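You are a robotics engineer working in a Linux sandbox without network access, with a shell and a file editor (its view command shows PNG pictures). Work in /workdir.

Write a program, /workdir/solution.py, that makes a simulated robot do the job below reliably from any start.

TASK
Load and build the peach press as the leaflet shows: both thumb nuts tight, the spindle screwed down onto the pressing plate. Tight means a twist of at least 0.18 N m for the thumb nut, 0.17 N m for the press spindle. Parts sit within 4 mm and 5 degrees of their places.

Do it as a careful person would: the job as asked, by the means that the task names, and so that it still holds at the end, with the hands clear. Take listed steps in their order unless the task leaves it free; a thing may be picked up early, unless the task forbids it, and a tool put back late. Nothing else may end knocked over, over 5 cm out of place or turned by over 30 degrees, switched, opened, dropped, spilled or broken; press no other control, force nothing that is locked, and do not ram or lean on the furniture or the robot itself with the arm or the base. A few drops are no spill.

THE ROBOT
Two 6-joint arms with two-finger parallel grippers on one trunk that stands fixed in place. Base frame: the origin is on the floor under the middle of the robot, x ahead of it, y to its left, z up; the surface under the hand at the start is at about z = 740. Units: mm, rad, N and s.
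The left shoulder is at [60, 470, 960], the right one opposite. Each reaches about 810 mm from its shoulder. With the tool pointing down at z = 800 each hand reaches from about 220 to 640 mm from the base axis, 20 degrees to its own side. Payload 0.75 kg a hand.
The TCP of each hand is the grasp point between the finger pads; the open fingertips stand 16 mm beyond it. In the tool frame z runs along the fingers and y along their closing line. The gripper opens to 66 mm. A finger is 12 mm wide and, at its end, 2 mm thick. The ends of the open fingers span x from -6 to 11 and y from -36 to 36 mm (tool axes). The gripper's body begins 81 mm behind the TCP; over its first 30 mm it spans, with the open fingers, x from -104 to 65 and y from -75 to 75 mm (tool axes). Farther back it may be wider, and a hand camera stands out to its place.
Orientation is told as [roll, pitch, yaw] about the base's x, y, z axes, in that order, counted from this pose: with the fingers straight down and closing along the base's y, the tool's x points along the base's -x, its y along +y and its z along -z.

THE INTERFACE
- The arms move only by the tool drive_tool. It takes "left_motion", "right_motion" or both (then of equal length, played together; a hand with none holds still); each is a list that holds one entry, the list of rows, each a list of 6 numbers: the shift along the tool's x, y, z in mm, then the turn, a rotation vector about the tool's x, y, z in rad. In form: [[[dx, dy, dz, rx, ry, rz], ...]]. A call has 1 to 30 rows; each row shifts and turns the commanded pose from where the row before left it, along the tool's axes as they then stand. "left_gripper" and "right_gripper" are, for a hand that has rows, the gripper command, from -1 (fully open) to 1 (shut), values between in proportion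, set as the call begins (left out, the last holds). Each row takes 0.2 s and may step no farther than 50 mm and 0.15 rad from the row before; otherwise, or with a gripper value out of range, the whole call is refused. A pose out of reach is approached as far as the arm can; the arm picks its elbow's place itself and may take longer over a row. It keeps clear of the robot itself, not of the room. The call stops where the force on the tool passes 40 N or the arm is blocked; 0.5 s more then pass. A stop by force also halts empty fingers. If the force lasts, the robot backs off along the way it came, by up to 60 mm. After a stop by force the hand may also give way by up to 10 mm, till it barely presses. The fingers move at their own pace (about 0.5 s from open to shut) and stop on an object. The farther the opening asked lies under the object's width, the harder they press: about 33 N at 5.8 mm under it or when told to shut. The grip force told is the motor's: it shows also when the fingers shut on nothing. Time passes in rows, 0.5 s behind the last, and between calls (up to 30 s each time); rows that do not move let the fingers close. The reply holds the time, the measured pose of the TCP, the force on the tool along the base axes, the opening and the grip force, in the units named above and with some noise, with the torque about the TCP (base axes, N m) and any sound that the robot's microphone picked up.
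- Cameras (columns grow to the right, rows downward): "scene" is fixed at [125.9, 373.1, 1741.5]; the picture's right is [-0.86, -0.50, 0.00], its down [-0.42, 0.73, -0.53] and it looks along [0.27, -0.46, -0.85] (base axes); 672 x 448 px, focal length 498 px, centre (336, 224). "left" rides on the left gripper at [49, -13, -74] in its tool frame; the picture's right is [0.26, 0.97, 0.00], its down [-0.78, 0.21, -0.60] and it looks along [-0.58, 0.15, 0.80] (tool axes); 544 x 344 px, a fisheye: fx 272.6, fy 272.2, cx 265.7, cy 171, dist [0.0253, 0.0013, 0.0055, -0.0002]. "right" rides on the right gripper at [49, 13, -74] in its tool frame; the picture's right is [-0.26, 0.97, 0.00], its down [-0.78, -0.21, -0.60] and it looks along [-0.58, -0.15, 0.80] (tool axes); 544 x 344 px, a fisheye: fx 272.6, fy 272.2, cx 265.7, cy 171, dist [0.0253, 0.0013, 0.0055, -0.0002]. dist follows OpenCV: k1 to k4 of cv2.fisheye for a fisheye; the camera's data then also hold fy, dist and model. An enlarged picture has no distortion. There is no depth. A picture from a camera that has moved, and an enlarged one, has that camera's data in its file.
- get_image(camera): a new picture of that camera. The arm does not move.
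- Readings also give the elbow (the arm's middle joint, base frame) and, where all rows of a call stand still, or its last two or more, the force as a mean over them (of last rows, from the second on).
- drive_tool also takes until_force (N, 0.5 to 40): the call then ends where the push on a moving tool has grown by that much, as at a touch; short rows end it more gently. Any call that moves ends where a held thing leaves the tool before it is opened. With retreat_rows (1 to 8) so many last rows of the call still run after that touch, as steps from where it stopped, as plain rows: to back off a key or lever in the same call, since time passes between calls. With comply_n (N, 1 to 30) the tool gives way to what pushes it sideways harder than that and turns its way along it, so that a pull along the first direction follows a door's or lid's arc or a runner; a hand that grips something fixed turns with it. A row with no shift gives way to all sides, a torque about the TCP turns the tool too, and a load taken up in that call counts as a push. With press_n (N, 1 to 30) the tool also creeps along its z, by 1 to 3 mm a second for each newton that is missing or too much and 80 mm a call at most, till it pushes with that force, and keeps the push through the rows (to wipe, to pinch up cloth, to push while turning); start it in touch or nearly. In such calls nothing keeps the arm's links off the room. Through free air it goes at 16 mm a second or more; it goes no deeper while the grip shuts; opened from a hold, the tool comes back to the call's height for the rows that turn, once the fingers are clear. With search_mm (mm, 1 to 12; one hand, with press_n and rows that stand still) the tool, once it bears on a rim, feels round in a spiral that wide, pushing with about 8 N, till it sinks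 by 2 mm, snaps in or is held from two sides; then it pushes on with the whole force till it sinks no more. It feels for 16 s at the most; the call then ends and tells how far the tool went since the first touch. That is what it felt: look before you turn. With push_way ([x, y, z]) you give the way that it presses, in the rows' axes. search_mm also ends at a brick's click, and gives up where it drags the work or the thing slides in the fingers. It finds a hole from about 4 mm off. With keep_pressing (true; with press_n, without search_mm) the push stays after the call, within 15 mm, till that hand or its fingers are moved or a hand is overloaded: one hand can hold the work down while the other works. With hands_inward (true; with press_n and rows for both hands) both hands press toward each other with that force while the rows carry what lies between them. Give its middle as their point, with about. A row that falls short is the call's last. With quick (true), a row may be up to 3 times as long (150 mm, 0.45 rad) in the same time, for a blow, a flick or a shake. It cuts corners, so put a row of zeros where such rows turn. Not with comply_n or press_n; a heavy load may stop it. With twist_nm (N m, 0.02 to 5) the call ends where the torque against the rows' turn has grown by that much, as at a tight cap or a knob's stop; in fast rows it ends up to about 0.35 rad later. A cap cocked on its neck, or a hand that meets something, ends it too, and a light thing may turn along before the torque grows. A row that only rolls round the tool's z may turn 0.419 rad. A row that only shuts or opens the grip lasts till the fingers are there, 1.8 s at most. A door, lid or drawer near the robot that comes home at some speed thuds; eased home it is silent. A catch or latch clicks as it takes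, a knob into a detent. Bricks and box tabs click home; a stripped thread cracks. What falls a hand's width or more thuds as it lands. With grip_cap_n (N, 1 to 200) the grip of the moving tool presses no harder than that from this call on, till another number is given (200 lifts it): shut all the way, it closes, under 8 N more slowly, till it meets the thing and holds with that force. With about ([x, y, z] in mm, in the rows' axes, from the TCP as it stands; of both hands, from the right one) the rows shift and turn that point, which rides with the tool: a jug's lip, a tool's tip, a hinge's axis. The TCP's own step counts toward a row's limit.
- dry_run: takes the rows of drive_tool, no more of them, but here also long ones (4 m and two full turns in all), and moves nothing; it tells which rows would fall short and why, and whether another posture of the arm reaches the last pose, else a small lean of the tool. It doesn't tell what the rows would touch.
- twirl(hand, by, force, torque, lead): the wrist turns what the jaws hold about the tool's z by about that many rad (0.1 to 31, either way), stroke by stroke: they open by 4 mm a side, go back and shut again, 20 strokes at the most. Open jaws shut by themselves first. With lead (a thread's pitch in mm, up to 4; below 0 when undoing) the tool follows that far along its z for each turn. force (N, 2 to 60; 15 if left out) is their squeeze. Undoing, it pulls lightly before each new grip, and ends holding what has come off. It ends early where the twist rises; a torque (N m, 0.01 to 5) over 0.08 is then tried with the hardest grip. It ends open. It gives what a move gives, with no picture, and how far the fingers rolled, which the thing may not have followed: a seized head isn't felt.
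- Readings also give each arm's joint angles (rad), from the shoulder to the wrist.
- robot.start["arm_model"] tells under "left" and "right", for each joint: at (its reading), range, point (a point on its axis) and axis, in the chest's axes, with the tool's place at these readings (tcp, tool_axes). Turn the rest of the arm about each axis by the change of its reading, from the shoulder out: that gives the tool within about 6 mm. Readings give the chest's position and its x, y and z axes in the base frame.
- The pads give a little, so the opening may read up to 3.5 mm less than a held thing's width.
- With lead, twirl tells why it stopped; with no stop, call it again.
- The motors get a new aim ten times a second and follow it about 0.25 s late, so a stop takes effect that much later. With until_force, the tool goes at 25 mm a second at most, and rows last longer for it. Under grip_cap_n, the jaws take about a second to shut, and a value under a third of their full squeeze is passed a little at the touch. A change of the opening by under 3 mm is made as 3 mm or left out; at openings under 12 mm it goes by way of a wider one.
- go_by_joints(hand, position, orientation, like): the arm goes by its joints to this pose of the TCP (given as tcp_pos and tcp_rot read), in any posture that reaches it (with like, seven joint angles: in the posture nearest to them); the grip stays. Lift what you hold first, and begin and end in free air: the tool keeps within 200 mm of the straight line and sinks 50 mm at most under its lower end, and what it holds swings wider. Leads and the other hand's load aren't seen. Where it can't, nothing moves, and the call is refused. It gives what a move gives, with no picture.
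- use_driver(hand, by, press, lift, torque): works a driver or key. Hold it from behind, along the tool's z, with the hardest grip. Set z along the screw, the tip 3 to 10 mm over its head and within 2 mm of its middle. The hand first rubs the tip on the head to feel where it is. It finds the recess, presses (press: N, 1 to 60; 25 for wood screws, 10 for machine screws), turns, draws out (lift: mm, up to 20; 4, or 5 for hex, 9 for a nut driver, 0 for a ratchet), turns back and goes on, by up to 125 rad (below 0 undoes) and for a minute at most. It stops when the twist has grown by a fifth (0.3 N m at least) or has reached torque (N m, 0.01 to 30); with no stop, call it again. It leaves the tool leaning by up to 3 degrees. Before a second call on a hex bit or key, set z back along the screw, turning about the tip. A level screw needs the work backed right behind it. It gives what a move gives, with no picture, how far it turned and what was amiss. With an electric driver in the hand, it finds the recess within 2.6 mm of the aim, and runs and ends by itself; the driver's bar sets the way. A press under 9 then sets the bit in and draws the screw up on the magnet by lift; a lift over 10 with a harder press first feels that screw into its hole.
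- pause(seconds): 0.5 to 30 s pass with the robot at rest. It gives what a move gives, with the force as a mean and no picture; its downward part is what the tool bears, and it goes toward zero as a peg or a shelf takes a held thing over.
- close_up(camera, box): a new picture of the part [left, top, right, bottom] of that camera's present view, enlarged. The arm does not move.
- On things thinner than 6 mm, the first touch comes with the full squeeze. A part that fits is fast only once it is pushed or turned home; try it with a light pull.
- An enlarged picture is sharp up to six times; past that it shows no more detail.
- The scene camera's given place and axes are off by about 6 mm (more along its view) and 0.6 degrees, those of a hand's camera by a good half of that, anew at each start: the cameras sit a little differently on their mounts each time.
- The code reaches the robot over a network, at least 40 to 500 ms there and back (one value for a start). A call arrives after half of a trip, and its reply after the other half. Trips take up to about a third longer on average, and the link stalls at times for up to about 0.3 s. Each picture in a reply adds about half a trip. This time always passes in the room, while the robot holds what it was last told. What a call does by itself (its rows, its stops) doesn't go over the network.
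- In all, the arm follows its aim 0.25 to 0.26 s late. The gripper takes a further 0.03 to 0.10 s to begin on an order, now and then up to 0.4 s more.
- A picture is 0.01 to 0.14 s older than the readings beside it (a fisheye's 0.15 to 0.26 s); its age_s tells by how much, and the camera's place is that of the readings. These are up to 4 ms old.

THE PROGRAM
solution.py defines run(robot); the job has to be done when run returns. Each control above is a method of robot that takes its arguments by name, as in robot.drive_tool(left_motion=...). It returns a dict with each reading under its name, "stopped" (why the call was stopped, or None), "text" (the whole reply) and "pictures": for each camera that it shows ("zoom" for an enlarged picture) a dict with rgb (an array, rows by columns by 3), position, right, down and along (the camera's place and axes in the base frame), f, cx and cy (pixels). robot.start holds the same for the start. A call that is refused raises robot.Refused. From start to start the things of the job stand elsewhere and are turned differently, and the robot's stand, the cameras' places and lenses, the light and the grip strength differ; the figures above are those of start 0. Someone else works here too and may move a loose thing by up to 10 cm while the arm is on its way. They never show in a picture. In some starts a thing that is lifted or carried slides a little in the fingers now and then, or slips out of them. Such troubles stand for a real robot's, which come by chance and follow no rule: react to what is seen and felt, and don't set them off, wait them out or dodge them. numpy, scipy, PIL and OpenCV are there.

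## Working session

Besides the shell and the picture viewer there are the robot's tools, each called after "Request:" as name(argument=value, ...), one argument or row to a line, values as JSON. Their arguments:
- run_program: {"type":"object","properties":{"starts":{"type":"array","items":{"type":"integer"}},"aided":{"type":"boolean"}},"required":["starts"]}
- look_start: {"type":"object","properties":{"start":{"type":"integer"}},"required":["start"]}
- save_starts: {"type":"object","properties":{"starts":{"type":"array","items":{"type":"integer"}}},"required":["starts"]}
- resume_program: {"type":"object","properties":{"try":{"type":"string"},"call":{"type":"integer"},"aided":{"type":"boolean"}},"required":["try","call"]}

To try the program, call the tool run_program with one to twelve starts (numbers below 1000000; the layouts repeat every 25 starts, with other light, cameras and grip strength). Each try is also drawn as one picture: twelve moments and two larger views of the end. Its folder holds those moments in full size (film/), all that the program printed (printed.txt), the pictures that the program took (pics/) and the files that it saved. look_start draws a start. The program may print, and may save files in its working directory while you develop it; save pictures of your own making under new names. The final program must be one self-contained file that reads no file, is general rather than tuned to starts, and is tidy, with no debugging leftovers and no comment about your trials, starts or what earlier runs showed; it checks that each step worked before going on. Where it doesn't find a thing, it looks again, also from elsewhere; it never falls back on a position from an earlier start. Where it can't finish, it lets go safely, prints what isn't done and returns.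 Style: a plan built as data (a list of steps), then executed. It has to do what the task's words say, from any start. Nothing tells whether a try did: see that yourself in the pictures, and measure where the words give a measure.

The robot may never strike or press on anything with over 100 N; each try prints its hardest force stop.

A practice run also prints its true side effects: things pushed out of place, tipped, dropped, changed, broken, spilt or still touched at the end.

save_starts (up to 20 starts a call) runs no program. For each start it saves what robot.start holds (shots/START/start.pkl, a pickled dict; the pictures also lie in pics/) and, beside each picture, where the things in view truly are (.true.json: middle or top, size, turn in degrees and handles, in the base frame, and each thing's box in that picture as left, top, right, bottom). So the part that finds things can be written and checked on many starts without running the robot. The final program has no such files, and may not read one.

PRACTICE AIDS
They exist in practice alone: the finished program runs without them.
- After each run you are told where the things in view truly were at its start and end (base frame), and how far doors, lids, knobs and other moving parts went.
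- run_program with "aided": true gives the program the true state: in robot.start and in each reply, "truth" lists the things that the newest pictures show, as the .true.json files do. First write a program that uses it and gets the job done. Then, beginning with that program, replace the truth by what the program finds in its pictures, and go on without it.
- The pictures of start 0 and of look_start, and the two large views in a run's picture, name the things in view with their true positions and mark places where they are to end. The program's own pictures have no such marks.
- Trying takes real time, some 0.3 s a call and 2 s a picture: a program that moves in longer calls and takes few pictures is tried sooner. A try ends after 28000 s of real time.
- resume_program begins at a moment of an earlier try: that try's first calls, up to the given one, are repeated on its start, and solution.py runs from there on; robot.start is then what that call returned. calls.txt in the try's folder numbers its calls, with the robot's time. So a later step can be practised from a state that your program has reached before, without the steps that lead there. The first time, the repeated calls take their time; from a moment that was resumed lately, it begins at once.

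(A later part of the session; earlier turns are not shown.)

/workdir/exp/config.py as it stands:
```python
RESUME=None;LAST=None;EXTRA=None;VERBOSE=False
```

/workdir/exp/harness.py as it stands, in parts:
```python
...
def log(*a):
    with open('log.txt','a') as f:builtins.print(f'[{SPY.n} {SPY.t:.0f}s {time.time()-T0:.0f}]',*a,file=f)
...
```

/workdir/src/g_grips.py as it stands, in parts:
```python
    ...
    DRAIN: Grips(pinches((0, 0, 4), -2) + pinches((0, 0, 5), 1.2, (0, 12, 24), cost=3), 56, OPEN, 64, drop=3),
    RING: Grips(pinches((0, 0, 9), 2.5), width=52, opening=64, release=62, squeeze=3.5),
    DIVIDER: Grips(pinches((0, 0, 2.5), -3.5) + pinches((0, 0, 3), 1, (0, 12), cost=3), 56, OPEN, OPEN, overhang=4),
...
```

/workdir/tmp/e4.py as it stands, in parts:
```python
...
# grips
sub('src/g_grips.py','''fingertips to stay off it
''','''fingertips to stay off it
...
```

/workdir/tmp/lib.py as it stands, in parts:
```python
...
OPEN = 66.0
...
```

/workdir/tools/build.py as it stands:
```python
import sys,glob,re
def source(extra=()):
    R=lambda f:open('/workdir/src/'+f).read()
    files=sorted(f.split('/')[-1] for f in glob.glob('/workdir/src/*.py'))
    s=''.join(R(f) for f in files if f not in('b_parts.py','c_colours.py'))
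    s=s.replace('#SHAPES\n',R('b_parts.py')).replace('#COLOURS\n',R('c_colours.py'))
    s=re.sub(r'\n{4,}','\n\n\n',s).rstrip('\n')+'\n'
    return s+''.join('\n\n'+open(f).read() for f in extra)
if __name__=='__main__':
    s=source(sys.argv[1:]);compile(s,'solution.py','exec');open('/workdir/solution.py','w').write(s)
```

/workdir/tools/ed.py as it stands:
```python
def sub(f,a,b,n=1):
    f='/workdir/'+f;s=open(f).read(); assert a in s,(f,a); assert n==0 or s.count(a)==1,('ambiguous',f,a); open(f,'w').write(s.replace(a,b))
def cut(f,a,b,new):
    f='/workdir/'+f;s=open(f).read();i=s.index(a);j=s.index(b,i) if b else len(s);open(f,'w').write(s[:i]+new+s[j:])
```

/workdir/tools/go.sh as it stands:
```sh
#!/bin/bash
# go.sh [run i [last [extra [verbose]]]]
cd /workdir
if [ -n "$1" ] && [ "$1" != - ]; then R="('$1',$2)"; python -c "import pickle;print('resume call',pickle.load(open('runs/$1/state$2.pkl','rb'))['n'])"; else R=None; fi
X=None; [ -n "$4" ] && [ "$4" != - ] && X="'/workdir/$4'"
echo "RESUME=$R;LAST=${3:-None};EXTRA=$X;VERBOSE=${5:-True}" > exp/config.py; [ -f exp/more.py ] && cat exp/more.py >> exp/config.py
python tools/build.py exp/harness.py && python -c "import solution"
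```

```bash
cd /workdir && awk '($1>=328 && $1<=362)' runs/049_start16/trace.txt | cut -c1-140; echo; awk '($1>=255 && $1<=266)' runs/049_start12/trace.txt | cut -c1-140; echo;  awk '($1>=177 && $1<=188)' runs/049_start19/trace.txt | cut -c1-140
```

```text
328 506 r settle<grasp<pick 1 [321.8, -255.3, 760.7] [0.66, 0.48, 2.01, 0.06, 0.82, 0.1] F [4, 2, -2] o 65.8 
329 509 r grip<grasp<pick 8 [321.9, -255.3, 760.7] [0.66, 0.48, 2.01, 0.06, 0.82, 0.1] F [0, -1, 0] o 48.3 
330 511 r follow<straight<pick 6 [322.2, -254.8, 788.0] [0.66, 0.41, 2.01, 0.05, 0.89, 0.1] F [-1, -1, -7] o 48.3 
331 516 r follow<travel<hover 19 [351.2, -32.8, 831.2] [1.03, 0.84, 1.02, -0.12, 1.41, -0.73] F [-8, -11, 0] o 48.3 
332 517 r follow<travel<hover 2 [351.9, -31.1, 826.0] [1.03, 0.85, 1.02, -0.12, 1.39, -0.74] F [1, 2, 4] o 48.3 
335 520 r follow<straight<lower 3 [350.5, -30.4, 811.2] [1.03, 0.87, 1.03, -0.13, 1.36, -0.72] F [2, 3, 3] o 48.3 
336 521 r settle<lower<try_seat 1 [351.3, -30.7, 809.9] [1.03, 0.87, 1.04, -0.14, 1.35, -0.72] F [-1, -1, 1] o 48.3 
337 522 r settle<lower<try_seat 1 [351.5, -30.0, 807.9] [1.03, 0.87, 1.04, -0.14, 1.34, -0.73] F [4, 8, 0] o 48.3 
338 523 r settle<lower<try_seat 1 [351.2, -30.0, 804.3] [1.03, 0.87, 1.06, -0.14, 1.32, -0.74] F [4, 8, -1] o 48.3 
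339 524 r settle<lower<try_seat 1 [350.2, -30.2, 803.6] [1.03, 0.87, 1.06, -0.13, 1.32, -0.74] F [0, 2, 0] o 48.3 
340 525 r settle<lower<try_seat 1 [350.7, -30.5, 803.9] [1.03, 0.87, 1.06, -0.13, 1.32, -0.73] F [2, 3, 0] o 48.3 
341 526 r grip<let_go<try_seat 1 [351.4, -30.9, 803.7] [1.03, 0.87, 1.06, -0.14, 1.32, -0.73] F [2, 3, 0] o 62.2 
342 528 r follow<straight<let_go 9 [347.6, -21.4, 848.9] [1.05, 0.84, 0.96, -0.13, 1.46, -0.74] F [-1, -1, -4] o 62.2 
343 529 r grip<let_go<try_seat 1 [347.5, -20.2, 852.1] [1.05, 0.84, 0.95, -0.13, 1.46, -0.74] F [-1, -2, -3] o 66.0 
346 533 r follow<travel<pick 3 [347.1, -20.7, 868.8] [1.05, 0.83, 0.92, -0.13, 1.52, -0.74] F [-1, -2, -4] o 66.0 
347 535 r follow<travel<pick 4 [348.5, -34.4, 844.5] [0.99, 0.71, 1.22, 0.0, 1.2, -0.56] F [7, 11, -2] o 66.0 
348 536 r grip<pick<try_seat 1 [348.5, -34.5, 844.6] [0.98, 0.71, 1.22, 0.0, 1.2, -0.56] F [6, 10, -2] o 66.0 
351 538 r grip<grasp<pick 1 [348.6, -34.7, 845.0] [0.98, 0.7, 1.22, 0.0, 1.2, -0.56] F [5, 9, -2] o 66.0 
352 540 r follow<straight<grasp 5 [350.0, -34.9, 828.0] [0.98, 0.72, 1.25, 0.01, 1.14, -0.57] F [1, 2, 2] o 66.0 
353 541 r settle<grasp<pick 1 [349.2, -35.1, 827.0] [0.98, 0.72, 1.26, 0.01, 1.14, -0.57] F [-3, -4, -1] o 66.0 
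354 542 r settle<grasp<pick 4 [349.7, -35.4, 815.5] [0.98, 0.74, 1.26, 0.01, 1.13, -0.57] F [4, 6, 0] o 66.0 
355 543 r settle<grasp<pick 1 [350.0, -34.7, 813.1] [0.98, 0.74, 1.27, 0.01, 1.11, -0.57] F [4, 5, 1] o 66.0 
356 544 r settle<grasp<pick 1 [350.5, -34.1, 810.0] [0.98, 0.74, 1.28, 0.01, 1.08, -0.57] F [3, 4, 2] o 66.0 
357 545 r settle<grasp<pick 1 [349.9, -35.3, 807.3] [0.98, 0.74, 1.29, 0.01, 1.08, -0.57] F [3, 5, 1] o 66.0 
358 546 r settle<grasp<pick 1 [349.6, -35.7, 804.3] [0.98, 0.74, 1.3, 0.01, 1.06, -0.57] F [4, 6, 0] o 66.0 
359 547 r settle<grasp<pick 1 [349.3, -36.2, 804.2] [0.98, 0.74, 1.3, 0.01, 1.06, -0.57] F [-1, -2, -2] o 66.0 
360 548 r settle<grasp<pick 1 [348.5, -37.3, 804.5] [0.98, 0.74, 1.3, 0.01, 1.07, -0.57] F [-5, -6, -1] o 66.0 
361 548 r grip<let_go<grasp 1 [348.7, -37.1, 804.8] [0.98, 0.74, 1.3, 0.01, 1.07, -0.57] F [-3, -4, -2] o 66.0 
362 551 r follow<straight<let_go 9 [347.8, -37.7, 851.4] [0.98, 0.68, 1.25, 0.02, 1.19, -0.58] F [-1, 0, -4] o 66.0 

255 381 r follow<straight<lower 3 [313.0, -136.8, 812.0] [0.9, 0.58, 1.6, 0.05, 1.18, 0.39] F [-4, -6, 2] o 49.9 
256 382 r settle<lower<try_seat 1 [314.0, -135.2, 810.7] [0.9, 0.58, 1.6, 0.04, 1.16, 0.39] F [4, 6, 0] o 49.9 
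257 383 r settle<lower<try_seat 1 [313.5, -135.8, 809.6] [0.9, 0.58, 1.61, 0.04, 1.16, 0.39] F [4, 5, 0] o 49.9 
258 384 r settle<lower<try_seat 1 [313.5, -136.2, 809.5] [0.9, 0.58, 1.61, 0.04, 1.16, 0.39] F [0, 0, -2] o 49.9 
259 384 r settle<lower<try_seat 1 [313.4, -135.8, 807.7] [0.9, 0.58, 1.61, 0.04, 1.14, 0.39] F [3, 4, 0] o 49.9 
260 385 r settle<lower<try_seat 1 [312.9, -135.1, 807.1] [0.9, 0.58, 1.62, 0.05, 1.14, 0.39] F [3, 5, 1] o 49.9 
261 387 r settle<lower<try_seat 4 [311.5, -137.2, 803.5] [0.9, 0.59, 1.62, 0.05, 1.14, 0.4] F [-3, -3, -1] o 49.9 
262 388 r grip<let_go<try_seat 1 [312.2, -137.9, 803.6] [0.9, 0.59, 1.62, 0.05, 1.14, 0.4] F [-1, -2, -1] o 61.8 
263 390 r follow<straight<let_go 9 [320.9, -133.3, 849.7] [0.89, 0.53, 1.54, 0.04, 1.27, 0.4] F [-2, 0, -6] o 61.8 
264 391 r grip<let_go<try_seat 1 [321.9, -133.3, 850.8] [0.89, 0.53, 1.54, 0.04, 1.28, 0.4] F [-1, 0, -4] o 65.9 

177 352 l grip<grasp<pick 1 [582.2, 311.6, 822.4] [0.3, 0.89, 0.96, -0.03, 1.37, -0.2] F [-2, 0, 2] o 65.9 
178 354 l follow<straight<grasp 4 [583.4, 310.0, 798.5] [0.3, 0.93, 0.97, -0.02, 1.31, -0.2] F [-1, 1, 3] o 65.9 
179 355 l settle<grasp<pick 1 [583.7, 310.3, 796.8] [0.3, 0.93, 0.97, -0.03, 1.3, -0.2] F [10, -2, 0] o 65.9 
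180 356 l settle<grasp<pick 1 [582.7, 310.9, 795.2] [0.3, 0.92, 0.98, -0.03, 1.3, -0.2] F [10, -3, 0] o 65.9 
181 358 l settle<grasp<pick 4 [583.4, 310.5, 785.6] [0.3, 0.95, 0.96, -0.03, 1.3, -0.2] F [-9, 2, -1] o 65.9 
182 359 l settle<grasp<pick 1 [587.3, 309.3, 785.8] [0.3, 0.95, 0.96, -0.03, 1.28, -0.2] F [5, -2, 1] o 65.9 
183 360 l settle<grasp<pick 1 [583.6, 310.3, 777.9] [0.3, 0.95, 1.0, -0.03, 1.25, -0.2] F [8, -2, 1] o 65.9 
184 362 l settle<grasp<pick 1 [582.6, 310.6, 776.5] [0.3, 0.95, 1.0, -0.03, 1.25, -0.2] F [9, -2, 0] o 65.9 
185 363 l settle<grasp<pick 1 [582.1, 310.7, 775.6] [0.3, 0.95, 1.0, -0.03, 1.24, -0.2] F [3, -1, 1] o 65.9 
186 364 l settle<grasp<pick 1 [581.2, 310.1, 773.4] [0.3, 0.95, 1.01, -0.02, 1.23, -0.21] F [8, -3, 0] o 65.9 
187 365 l settle<grasp<pick 1 [581.1, 310.5, 773.4] [0.3, 0.95, 1.01, -0.02, 1.23, -0.21] F [-1, 1, -2] o 65.9 
188 366 l grip<let_go<grasp 1 [581.2, 310.5, 773.5] [0.3, 0.95, 1.01, -0.02, 1.23, -0.21] F [-2, 1, -2] o 65.9 
```

```bash
cd /workdir && python - <<'EOF'
import sys;sys.path.insert(0,'tools')
from ed import *
sub('src/g_grips.py','width=52, opening=64, release=62, squeeze=3.5','width=52, opening=64, release=OPEN, squeeze=3.5')
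EOF
tools/go.sh - - None - False; cat > tools/sum.sh <<'EOF'
#!/bin/bash
# sum.sh RUNPREFIX : prints, stops, tighten per start
cd /workdir
for d in runs/$1_*; do echo "== $d $(tail -1 $d/log.txt | cut -c1-100)"; grep -v "torque grew" $d/log.txt | grep ">>\|!!" | sed 's/ [0-9]*s [0-9]*\]/]/; s/>> //; s/drive_tool//; s/; the commanded pose is now the measured one//; s/thumb nut/nut/g' | cut -c1-${2:-110} | tr '\n' ' '; echo; done
EOF
chmod +x tools/sum.sh
```

```text
(no output)
```

Request:
run_program(
  starts=[1,8,18,19,11,15,17,12],
  aided=true,
)

```text
start 1: the program ran to its end; ended at 1714 s after 1239 calls; force stops 0; side effects: none; picture: runs/051_start1/film.png
truly, at the start (base frame, mm): press base middle [546.0, -41.0, 811.0], turned -94.0 degrees; juice pan middle [359.0, 92.0, 753.0], turned 58.0 degrees; drain plate middle [542.0, 218.0, 764.0], turned -96.0 degrees; press sleeve middle [383.0, 446.0, 773.0], turned -23.0 degrees; peach ring middle [325.0, -266.0, 752.0], turned -106.0 degrees; divider plate middle [551.0, 302.0, 762.0], turned -96.0 degrees; peach ring middle [303.0, -339.0, 752.0], turned -106.0 degrees; pressing plate middle [532.0, 133.0, 779.0], turned -96.0 degrees; cross bar middle [407.0, -239.0, 748.0], turned 136.0 degrees; thumb nut middle [663.0, -116.0, 748.0], turned 118.0 degrees; thumb nut middle [640.0, -299.0, 748.0], turned -99.0 degrees; press spindle middle [566.0, -496.0, 756.0], turned 87.0 degrees; fruit dish middle [314.0, -302.0, 744.0], turned -106.0 degrees; spindle rest middle [557.0, -310.0, 760.0], turned -90.0 degrees; plate board middle [542.0, 218.0, 750.0], turned -96.0 degrees
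truly, at the end (base frame, mm): press base middle [332.0, -90.0, 811.0], turned -110.0 degrees; juice pan middle [332.0, -91.0, 765.0], turned 139.0 degrees; drain plate middle [332.0, -91.0, 760.0], turned -54.0 degrees; press sleeve middle [331.0, -90.0, 789.0], turned 61.0 degrees; peach ring middle [331.0, -93.0, 793.0], turned -40.0 degrees; divider plate middle [332.0, -91.0, 782.0], turned 171.0 degrees; peach ring middle [333.0, -90.0, 772.0], turned -45.0 degrees; pressing plate middle [331.0, -91.0, 820.0], turned -72.0 degrees; cross bar middle [332.0, -91.0, 863.0], turned -110.0 degrees; thumb nut middle [358.0, -17.0, 879.0], turned -140.0 degrees; thumb nut middle [306.0, -164.0, 879.0], turned -87.0 degrees; press spindle middle [332.0, -91.0, 879.0], turned -23.0 degrees; fruit dish middle [305.0, -311.0, 744.0], turned -98.0 degrees; spindle rest middle [557.0, -310.0, 760.0], turned -90.0 degrees

start 8: the program ran to its end; ended at 1787 s after 1275 calls; force stops 0; side effects: none; picture: runs/051_start8/film.png
truly, at the start (base frame, mm): press base middle [542.0, 21.0, 811.0], turned 72.0 degrees; juice pan middle [358.0, 231.0, 753.0], turned 175.0 degrees; drain plate middle [589.0, 329.0, 764.0], turned -94.0 degrees; press sleeve middle [480.0, 259.0, 773.0], turned -32.0 degrees; peach ring middle [342.0, -294.0, 752.0], turned -87.0 degrees; divider plate middle [595.0, 414.0, 762.0], turned -94.0 degrees; peach ring middle [346.0, -370.0, 752.0], turned -87.0 degrees; pressing plate middle [583.0, 245.0, 779.0], turned -94.0 degrees; cross bar middle [390.0, -34.0, 748.0], turned 103.0 degrees; thumb nut middle [339.0, -173.0, 748.0], turned 25.0 degrees; thumb nut middle [536.0, -410.0, 748.0], turned -137.0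 degrees; press spindle middle [493.0, -172.0, 756.0], turned 165.0 degrees; fruit dish middle [344.0, -332.0, 744.0], turned -87.0 degrees
truly, at the end (base frame, mm): press base middle [408.0, -54.0, 811.0], turned 129.0 degrees; juice pan middle [408.0, -55.0, 765.0], turned -55.0 degrees; press sleeve middle [409.0, -56.0, 789.0], turned 78.0 degrees; peach ring middle [408.0, -57.0, 772.0], turned 29.0 degrees; divider plate middle [408.0, -55.0, 782.0], turned -57.0 degrees; peach ring middle [409.0, -56.0, 793.0], turned -139.0 degrees; pressing plate middle [409.0, -56.0, 820.0], turned -41.0 degrees; cross bar middle [408.0, -55.0, 863.0], turned 129.0 degrees; thumb nut middle [457.0, -115.0, 879.0], turned 158.0 degrees; thumb nut middle [359.0, 7.0, 879.0], turned -86.0 degrees; press spindle middle [408.0, -55.0, 879.0], turned -154.0 degrees; fruit dish middle [344.0, -332.0, 744.0], turned -87.0 degrees; spindle rest middle [607.0, -310.0, 760.0], turned -90.0 degrees; plate board middle [589.0, 329.0, 750.0], turned -94.0 degrees

start 18: the program ran to its end; ended at 1828 s after 1389 calls; force stops 0; side effects: none; picture: runs/051_start18/film.png
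truly, at the start (base frame, mm): press base middle [635.0, -190.0, 811.0], turned -158.0 degrees; juice pan middle [370.0, -265.0, 753.0], turned -18.0 degrees; drain plate middle [519.0, 73.0, 764.0], turned -84.0 degrees; press sleeve middle [398.0, 265.0, 773.0], turned -144.0 degrees; peach ring middle [393.0, -414.0, 752.0], turned -92.0 degrees; divider plate middle [510.0, 157.0, 762.0], turned -84.0 degrees; peach ring middle [390.0, -489.0, 752.0], turned -92.0 degrees; pressing plate middle [528.0, -12.0, 779.0], turned -84.0 degrees; cross bar middle [503.0, -416.0, 748.0], turned -109.0 degrees; thumb nut middle [369.0, -121.0, 748.0], turned 146.0 degrees; thumb nut middle [667.0, -499.0, 748.0], turned 66.0 degrees; press spindle middle [385.0, -622.0, 756.0], turned -147.0 degrees; fruit dish middle [391.0, -452.0, 744.0], turned -92.0 degrees; plate board middle [519.0, 73.0, 750.0], turned -84.0 degrees; spindle rest middle [607.0, -460.0, 760.0], turned -90.0 degrees
truly, at the end (base frame, mm): press base middle [427.0, -251.0, 811.0], turned -167.0 degrees; juice pan middle [427.0, -251.0, 765.0], turned -116.0 degrees; drain plate middle [428.0, -251.0, 760.0], turned -11.0 degrees; press sleeve middle [427.0, -252.0, 789.0], turned -141.0 degrees; peach ring middle [428.0, -252.0, 772.0], turned -91.0 degrees; divider plate middle [428.0, -252.0, 782.0], turned 62.0 degrees; pressing plate middle [428.0, -252.0, 820.0], turned -31.0 degrees; cross bar middle [427.0, -252.0, 863.0], turned -167.0 degrees; thumb nut middle [503.0, -233.0, 879.0], turned 101.0 degrees; thumb nut middle [351.0, -268.0, 879.0], turned 84.0 degrees; press spindle middle [427.0, -252.0, 879.0], turned -171.0 degrees; fruit dish middle [392.0, -451.0, 744.0], turned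 -91.0 degrees; spindle rest middle [607.0, -460.0, 760.0], turned -90.0 degrees

start 19: the program ran to its end; ended at 1985 s after 1088 calls; force stops 0; side effects: none; picture: runs/051_start19/film.png
truly, at the start (base frame, mm): press base middle [406.0, 2.0, 811.0], turned -37.0 degrees; juice pan middle [372.0, 234.0, 753.0], turned -98.0 degrees; drain plate middle [582.0, 307.0, 764.0], turned -69.0 degrees; press sleeve middle [339.0, 391.0, 773.0], turned -137.0 degrees; peach ring middle [401.0, -172.0, 752.0], turned -86.0 degrees; divider plate middle [551.0, 386.0, 762.0], turned -69.0 degrees; peach ring middle [406.0, -248.0, 752.0], turned -86.0 degrees; pressing plate middle [612.0, 227.0, 779.0], turned -69.0 degrees; cross bar middle [658.0, -95.0, 748.0], turned 119.0 degrees; thumb nut middle [627.0, -174.0, 748.0], turned 70.0 degrees; thumb nut middle [446.0, -343.0, 748.0], turned 50.0 degrees; press spindle middle [741.0, -304.0, 756.0], turned -42.0 degrees; fruit dish middle [404.0, -210.0, 744.0], turned -86.0 degrees; spindle rest middle [544.0, -289.0, 760.0], turned -100.0 degrees
truly, at the end (base frame, mm): press base middle [354.0, 117.0, 811.0], turned -60.0 degrees; juice pan middle [354.0, 117.0, 765.0], turned -115.0 degrees; drain plate middle [353.0, 117.0, 760.0], turned 124.0 degrees; press sleeve middle [352.0, 116.0, 789.0], turned -150.0 degrees; peach ring middle [355.0, 116.0, 793.0], turned 7.0 degrees; divider plate middle [352.0, 117.0, 782.0], turned -159.0 degrees; peach ring middle [352.0, 118.0, 772.0], turned 35.0 degrees; pressing plate middle [353.0, 116.0, 820.0], turned 110.0 degrees; cross bar middle [354.0, 117.0, 863.0], turned -60.0 degrees; thumb nut middle [315.0, 184.0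, 879.0], turned -170.0 degrees; press spindle middle [354.0, 117.0, 879.0], turned 136.0 degrees; spindle rest middle [544.0, -289.0, 760.0], turned -99.0 degrees; fruit dish middle [404.0, -210.0, 744.0], turned -86.0 degrees; plate board middle [582.0, 307.0, 750.0], turned -69.0 degrees

start 11: the program ran to its end; ended at 1931 s after 1111 calls; force stops 1, the hardest at 40 N; side effects: none; picture: runs/051_start11/film.png
truly, at the start (base frame, mm): press base middle [572.0, -145.0, 811.0], turned -104.0 degrees; juice pan middle [411.0, 76.0, 753.0], turned -161.0 degrees; drain plate middle [568.0, 116.0, 764.0], turned -104.0 degrees; press sleeve middle [503.0, 360.0, 773.0], turned -75.0 degrees; peach ring middle [378.0, -381.0, 752.0], turned -98.0 degrees; divider plate middle [589.0, 199.0, 762.0], turned -104.0 degrees; peach ring middle [368.0, -456.0, 752.0], turned -98.0 degrees; pressing plate middle [547.0, 34.0, 779.0], turned -104.0 degrees; cross bar middle [399.0, -272.0, 753.0], turned -77.0 degrees; thumb nut middle [433.0, -92.0, 748.0], turned -147.0 degrees; thumb nut middle [361.0, -571.0, 748.0], turned 7.0 degrees; press spindle middle [457.0, -575.0, 756.0], turned -48.0 degrees; fruit dish middle [373.0, -419.0, 744.0], turned -98.0 degrees; spindle rest middle [557.0, -410.0, 760.0], turned -90.0 degrees; plate board middle [568.0, 116.0, 750.0], turned -104.0 degrees
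truly, at the end (base frame, mm): press base middle [355.0, -123.0, 811.0], turned -168.0 degrees; juice pan middle [355.0, -123.0, 765.0], turned -132.0 degrees; drain plate middle [355.0, -123.0, 760.0], turned -122.0 degrees; press sleeve middle [355.0, -124.0, 789.0], turned -14.0 degrees; peach ring middle [354.0, -123.0, 793.0], turned -97.0 degrees; divider plate middle [355.0, -123.0, 782.0], turned -177.0 degrees; peach ring middle [353.0, -123.0, 772.0], turned -10.0 degrees; pressing plate middle [355.0, -122.0, 820.0], turned -163.0 degrees; cross bar middle [354.0, -123.0, 863.0], turned -168.0 degrees; thumb nut middle [431.0, -106.0, 879.0], turned -159.0 degrees; thumb nut middle [279.0, -140.0, 879.0], turned 53.0 degrees; press spindle middle [354.0, -123.0, 879.0], turned -143.0 degrees; fruit dish middle [373.0, -419.0, 744.0], turned -98.0 degrees; spindle rest middle [557.0, -410.0, 760.0], turned -90.0 degrees

start 15: the program ran to its end; ended at 1714 s after 1051 calls; force stops 0; side effects: none; picture: runs/051_start15/film.png
truly, at the start (base frame, mm): press base middle [432.0, -6.0, 811.0], turned -39.0 degrees; juice pan middle [263.0, 205.0, 753.0], turned 179.0 degrees; drain plate middle [448.0, 267.0, 764.0], turned -88.0 degrees; press sleeve middle [308.0, 387.0, 773.0], turned -177.0 degrees; peach ring middle [247.0, -241.0, 752.0], turned -103.0 degrees; divider plate middle [444.0, 352.0, 762.0], turned -88.0 degrees; peach ring middle [229.0, -315.0, 752.0], turned -103.0 degrees; pressing plate middle [451.0, 182.0, 779.0], turned -88.0 degrees; cross bar middle [303.0, -423.0, 748.0], turned 163.0 degrees; thumb nut middle [277.0, -123.0, 748.0], turned 104.0 degrees; thumb nut middle [363.0, -387.0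, 748.0], turned 84.0 degrees; press spindle middle [705.0, -362.0, 756.0], turned -14.0 degrees; plate board middle [448.0, 267.0, 750.0], turned -88.0 degrees; fruit dish middle [238.0, -278.0, 744.0], turned -103.0 degrees; leaflet middle [692.0, 65.0, 873.0], turned -84.0 degrees; spindle rest middle [457.0, -310.0, 760.0], turned -90.0 degrees
truly, at the end (base frame, mm): press base middle [320.0, -29.0, 811.0], turned -11.0 degrees; juice pan middle [320.0, -29.0, 765.0], turned -85.0 degrees; drain plate middle [320.0, -29.0, 760.0], turned 174.0 degrees; press sleeve middle [321.0, -29.0, 789.0], turned -135.0 degrees; peach ring middle [319.0, -30.0, 772.0], turned -118.0 degrees; divider plate middle [320.0, -29.0, 782.0], turned -128.0 degrees; pressing plate middle [321.0, -29.0, 820.0], turned -114.0 degrees; cross bar middle [320.0, -30.0, 863.0], turned 169.0 degrees; thumb nut middle [396.0, -45.0, 879.0], turned -77.0 degrees; thumb nut middle [243.0, -14.0, 879.0], turned 132.0 degrees; press spindle middle [320.0, -30.0, 879.0], turned 18.0 degrees; spindle rest middle [457.0, -310.0, 760.0], turned -90.0 degrees; plate board middle [448.0, 267.0, 750.0], turned -88.0 degrees; fruit dish middle [238.0, -278.0, 744.0], turned -103.0 degrees

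start 17: the program ran to its end; ended at 1611 s after 1109 calls; force stops 0; side effects: none; picture: runs/051_start17/film.png
truly, at the start (base frame, mm): press base middle [543.0, -23.0, 811.0], turned 104.0 degrees; juice pan middle [300.0, 84.0, 753.0], turned -47.0 degrees; drain plate middle [504.0, 235.0, 764.0], turned -93.0 degrees; press sleeve middle [401.0, 383.0, 773.0], turned 174.0 degrees; peach ring middle [268.0, -359.0, 752.0], turned -79.0 degrees; divider plate middle [508.0, 320.0, 762.0], turned -93.0 degrees; peach ring middle [283.0, -433.0, 752.0], turned -79.0 degrees; pressing plate middle [500.0, 150.0, 779.0], turned -93.0 degrees; cross bar middle [513.0, -335.0, 758.0], turned -169.0 degrees; thumb nut middle [309.0, -147.0, 748.0], turned 90.0 degrees; thumb nut middle [375.0, -127.0, 748.0], turned 161.0 degrees; press spindle middle [666.0, -518.0, 756.0], turned -134.0 degrees; fruit dish middle [276.0, -396.0, 744.0], turned -79.0 degrees; spindle rest middle [434.0, -400.0, 760.0], turned -100.0 degrees; plate board middle [504.0, 235.0, 750.0], turned -93.0 degrees
truly, at the end (base frame, mm): press base middle [323.0, -106.0, 811.0], turned 33.0 degrees; juice pan middle [322.0, -105.0, 765.0], turned -51.0 degrees; drain plate middle [322.0, -105.0, 760.0], turned -75.0 degrees; press sleeve middle [323.0, -105.0, 789.0], turned -17.0 degrees; peach ring middle [322.0, -103.0, 772.0], turned -74.0 degrees; divider plate middle [322.0, -105.0, 782.0], turned 153.0 degrees; peach ring middle [323.0, -107.0, 793.0], turned -62.0 degrees; pressing plate middle [324.0, -104.0, 820.0], turned -149.0 degrees; cross bar middle [322.0, -106.0, 863.0], turned -147.0 degrees; thumb nut middle [257.0, -148.0, 879.0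], turned 56.0 degrees; thumb nut middle [388.0, -64.0, 879.0], turned 149.0 degrees; press spindle middle [322.0, -106.0, 879.0], turned -16.0 degrees; spindle rest middle [434.0, -400.0, 760.0], turned -100.0 degrees; fruit dish middle [276.0, -396.0, 744.0], turned -79.0 degrees; plate board middle [504.0, 235.0, 750.0], turned -93.0 degrees

start 12: the program ran to its end; ended at 1378 s after 968 calls; force stops 0; side effects: none; picture: runs/051_start12/film.png
truly, at the start (base frame, mm): press base middle [308.0, -139.0, 811.0], turned 175.0 degrees; juice pan middle [352.0, 47.0, 753.0], turned -5.0 degrees; drain plate middle [581.0, 259.0, 764.0], turned -89.0 degrees; press sleeve middle [297.0, 332.0, 773.0], turned 2.0 degrees; peach ring middle [385.0, -404.0, 752.0], turned -115.0 degrees; divider plate middle [579.0, 344.0, 762.0], turned -89.0 degrees; peach ring middle [353.0, -473.0, 752.0], turned -115.0 degrees; pressing plate middle [582.0, 174.0, 779.0], turned -89.0 degrees; cross bar middle [306.0, -446.0, 753.0], turned 67.0 degrees; thumb nut middle [542.0, -40.0, 748.0], turned -129.0 degrees; thumb nut middle [618.0, -93.0, 748.0], turned -64.0 degrees; press spindle middle [589.0, -280.0, 756.0], turned 148.0 degrees; plate board middle [581.0, 259.0, 750.0], turned -89.0 degrees; fruit dish middle [369.0, -438.0, 744.0], turned -115.0 degrees
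truly, at the end (base frame, mm): press base middle [308.0, -139.0, 811.0], turned 175.0 degrees; juice pan middle [308.0, -139.0, 765.0], turned 9.0 degrees; drain plate middle [308.0, -139.0, 760.0], turned -84.0 degrees; press sleeve middle [309.0, -139.0, 789.0], turned 161.0 degrees; peach ring middle [309.0, -140.0, 772.0], turned -108.0 degrees; pressing plate middle [309.0, -139.0, 820.0], turned -153.0 degrees; cross bar middle [308.0, -139.0, 863.0], turned -5.0 degrees; thumb nut middle [231.0, -132.0, 879.0], turned 33.0 degrees; thumb nut middle [386.0, -147.0, 879.0], turned 27.0 degrees; press spindle middle [308.0, -139.0, 879.0], turned -100.0 degrees; fruit dish middle [370.0, -438.0, 744.0], turned -115.0 degrees; spindle rest middle [507.0, -360.0, 760.0], turned -90.0 degrees
```

```bash
cd /workdir && tools/sum.sh 051; cp -r src tmp/src_051
```

```text
== runs/051_start1 [1239 1714s 2027] == end
[908] first nut: tight at 0.38 N m [1066] second nut: tight at 0.38 N m [1236] press spindle: tight at 0.36 N m 
== runs/051_start11 [1111 1931s 2209] == end
[207] !!  ['stops so far: 1, the hardest at 40 N', 'stopped in row 4 (right hand): the force on the tool passe [223] juice pan: looking for it again [485] press sleeve: no hold, trying again [807] first nut: tight at 0.37 N m [950] second nut: tight at 0.37 N m [1108] press spindle: tight at 0.45 N m 
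== runs/051_start12 [968 1378s 1884] == end
[313] !!  ['stopped in row 6 (left hand): the held thing left the tool'] [313] press sleeve: the press sleeve slipped out of the fingers [315] press sleeve: looking for it again [659] first nut: tight at 0.37 N m [806] second nut: tight at 0.38 N m [965] press spindle: tight at 0.40 N m 
== runs/051_start15 [1051 1714s 2134] == end
[239] !!  ['stopped in row 6 (right hand): the held thing left the tool'] [239] first peach ring: the first peach ring slipped out of the fingers [241] first peach ring: looking for it again [718] first nut: tight at 0.38 N m [890] second nut: tight at 0.38 N m [1048] press spindle: tight at 0.55 N m 
== runs/051_start17 [1109 1611s 2009] == end
[92] first nut: looking for it again [776] first nut: tight at 0.39 N m [926] second nut: tight at 0.39 N m [1106] press spindle: tight at 0.46 N m 
== runs/051_start18 [1389 1828s 2284] == end
[188] juice pan: the juice pan could not be lined up with its place [205] juice pan: looking for it again [255] juice pan: it does not go down, trying again [273] press base: looking for it again [315] juice pan: the juice pan could not be lined up with its place [331] juice pan: looking for it again [817] cross bar: looking for it again [1037] first nut: tight at 0.36 N m [1230] second nut: tight at 0.32 N m [1386] press spindle: tight at 0.36 N m 
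== runs/051_start19 [1088 1985s 2330] == end
[734] first nut: tight at 0.36 N m [907] second nut: tight at 0.37 N m [1085] press spindle: tight at 0.46 N m 
== runs/051_start8 [1275 1787s 2086] == end
[207] !!  ['stops so far: 1', 'stopped in row 18 (left hand): the arm was blocked'] [279] drain plate: the drain plate cannot be put down there as it is held [293] drain plate: looking for it again [313] drain plate: the drain plate cannot be put down there as it is held [327] drain plate: looking for it again [352] drain plate: the drain plate cannot be put down there as it is held [367] drain plate: looking for it again [729] cross bar: looking for it again [926] first nut: tight at 0.36 N m [1116] second nut: tight at 0.32 N m [1272] press spindle: tight at 0.39 N m 
```

```bash
cd /workdir && ls && wc -l src/*.py && cat tools/go.sh tools/sum.sh
```

```text
exp
pics
runs
shots
solution.py
src
start0
tmp
tools
   147 src/a_geometry.py
    59 src/b_parts.py
   248 src/b_shapes.py
    14 src/c_colours.py
   307 src/c_vision.py
   198 src/d_arm.py
   169 src/e_room.py
   254 src/f_finding.py
   116 src/g_grips.py
   618 src/h_builder.py
   233 src/i_job.py
  2363 total
#!/bin/bash
# go.sh [run i [last [extra [verbose]]]]
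cd /workdir
if [ -n "$1" ] && [ "$1" != - ]; then R="('$1',$2)"; python -c "import pickle;print('resume call',pickle.load(open('runs/$1/state$2.pkl','rb'))['n'])"; else R=None; fi
X=None; [ -n "$4" ] && [ "$4" != - ] && X="'/workdir/$4'"
echo "RESUME=$R;LAST=${3:-None};EXTRA=$X;VERBOSE=${5:-True}" > exp/config.py; [ -f exp/more.py ] && cat exp/more.py >> exp/config.py
python tools/build.py exp/harness.py && python -c "import solution"
#!/bin/bash
# sum.sh RUNPREFIX : prints, stops, tighten per start
cd /workdir
for d in runs/$1_*; do echo "== $d $(tail -1 $d/log.txt | cut -c1-100)"; grep -v "torque grew" $d/log.txt | grep ">>\|!!" | sed 's/ [0-9]*s [0-9]*\]/]/; s/>> //; s/drive_tool//; s/; the commanded pose is now the measured one//; s/thumb nut/nut/g' | cut -c1-${2:-110} | tr '\n' ' '; echo; done
```

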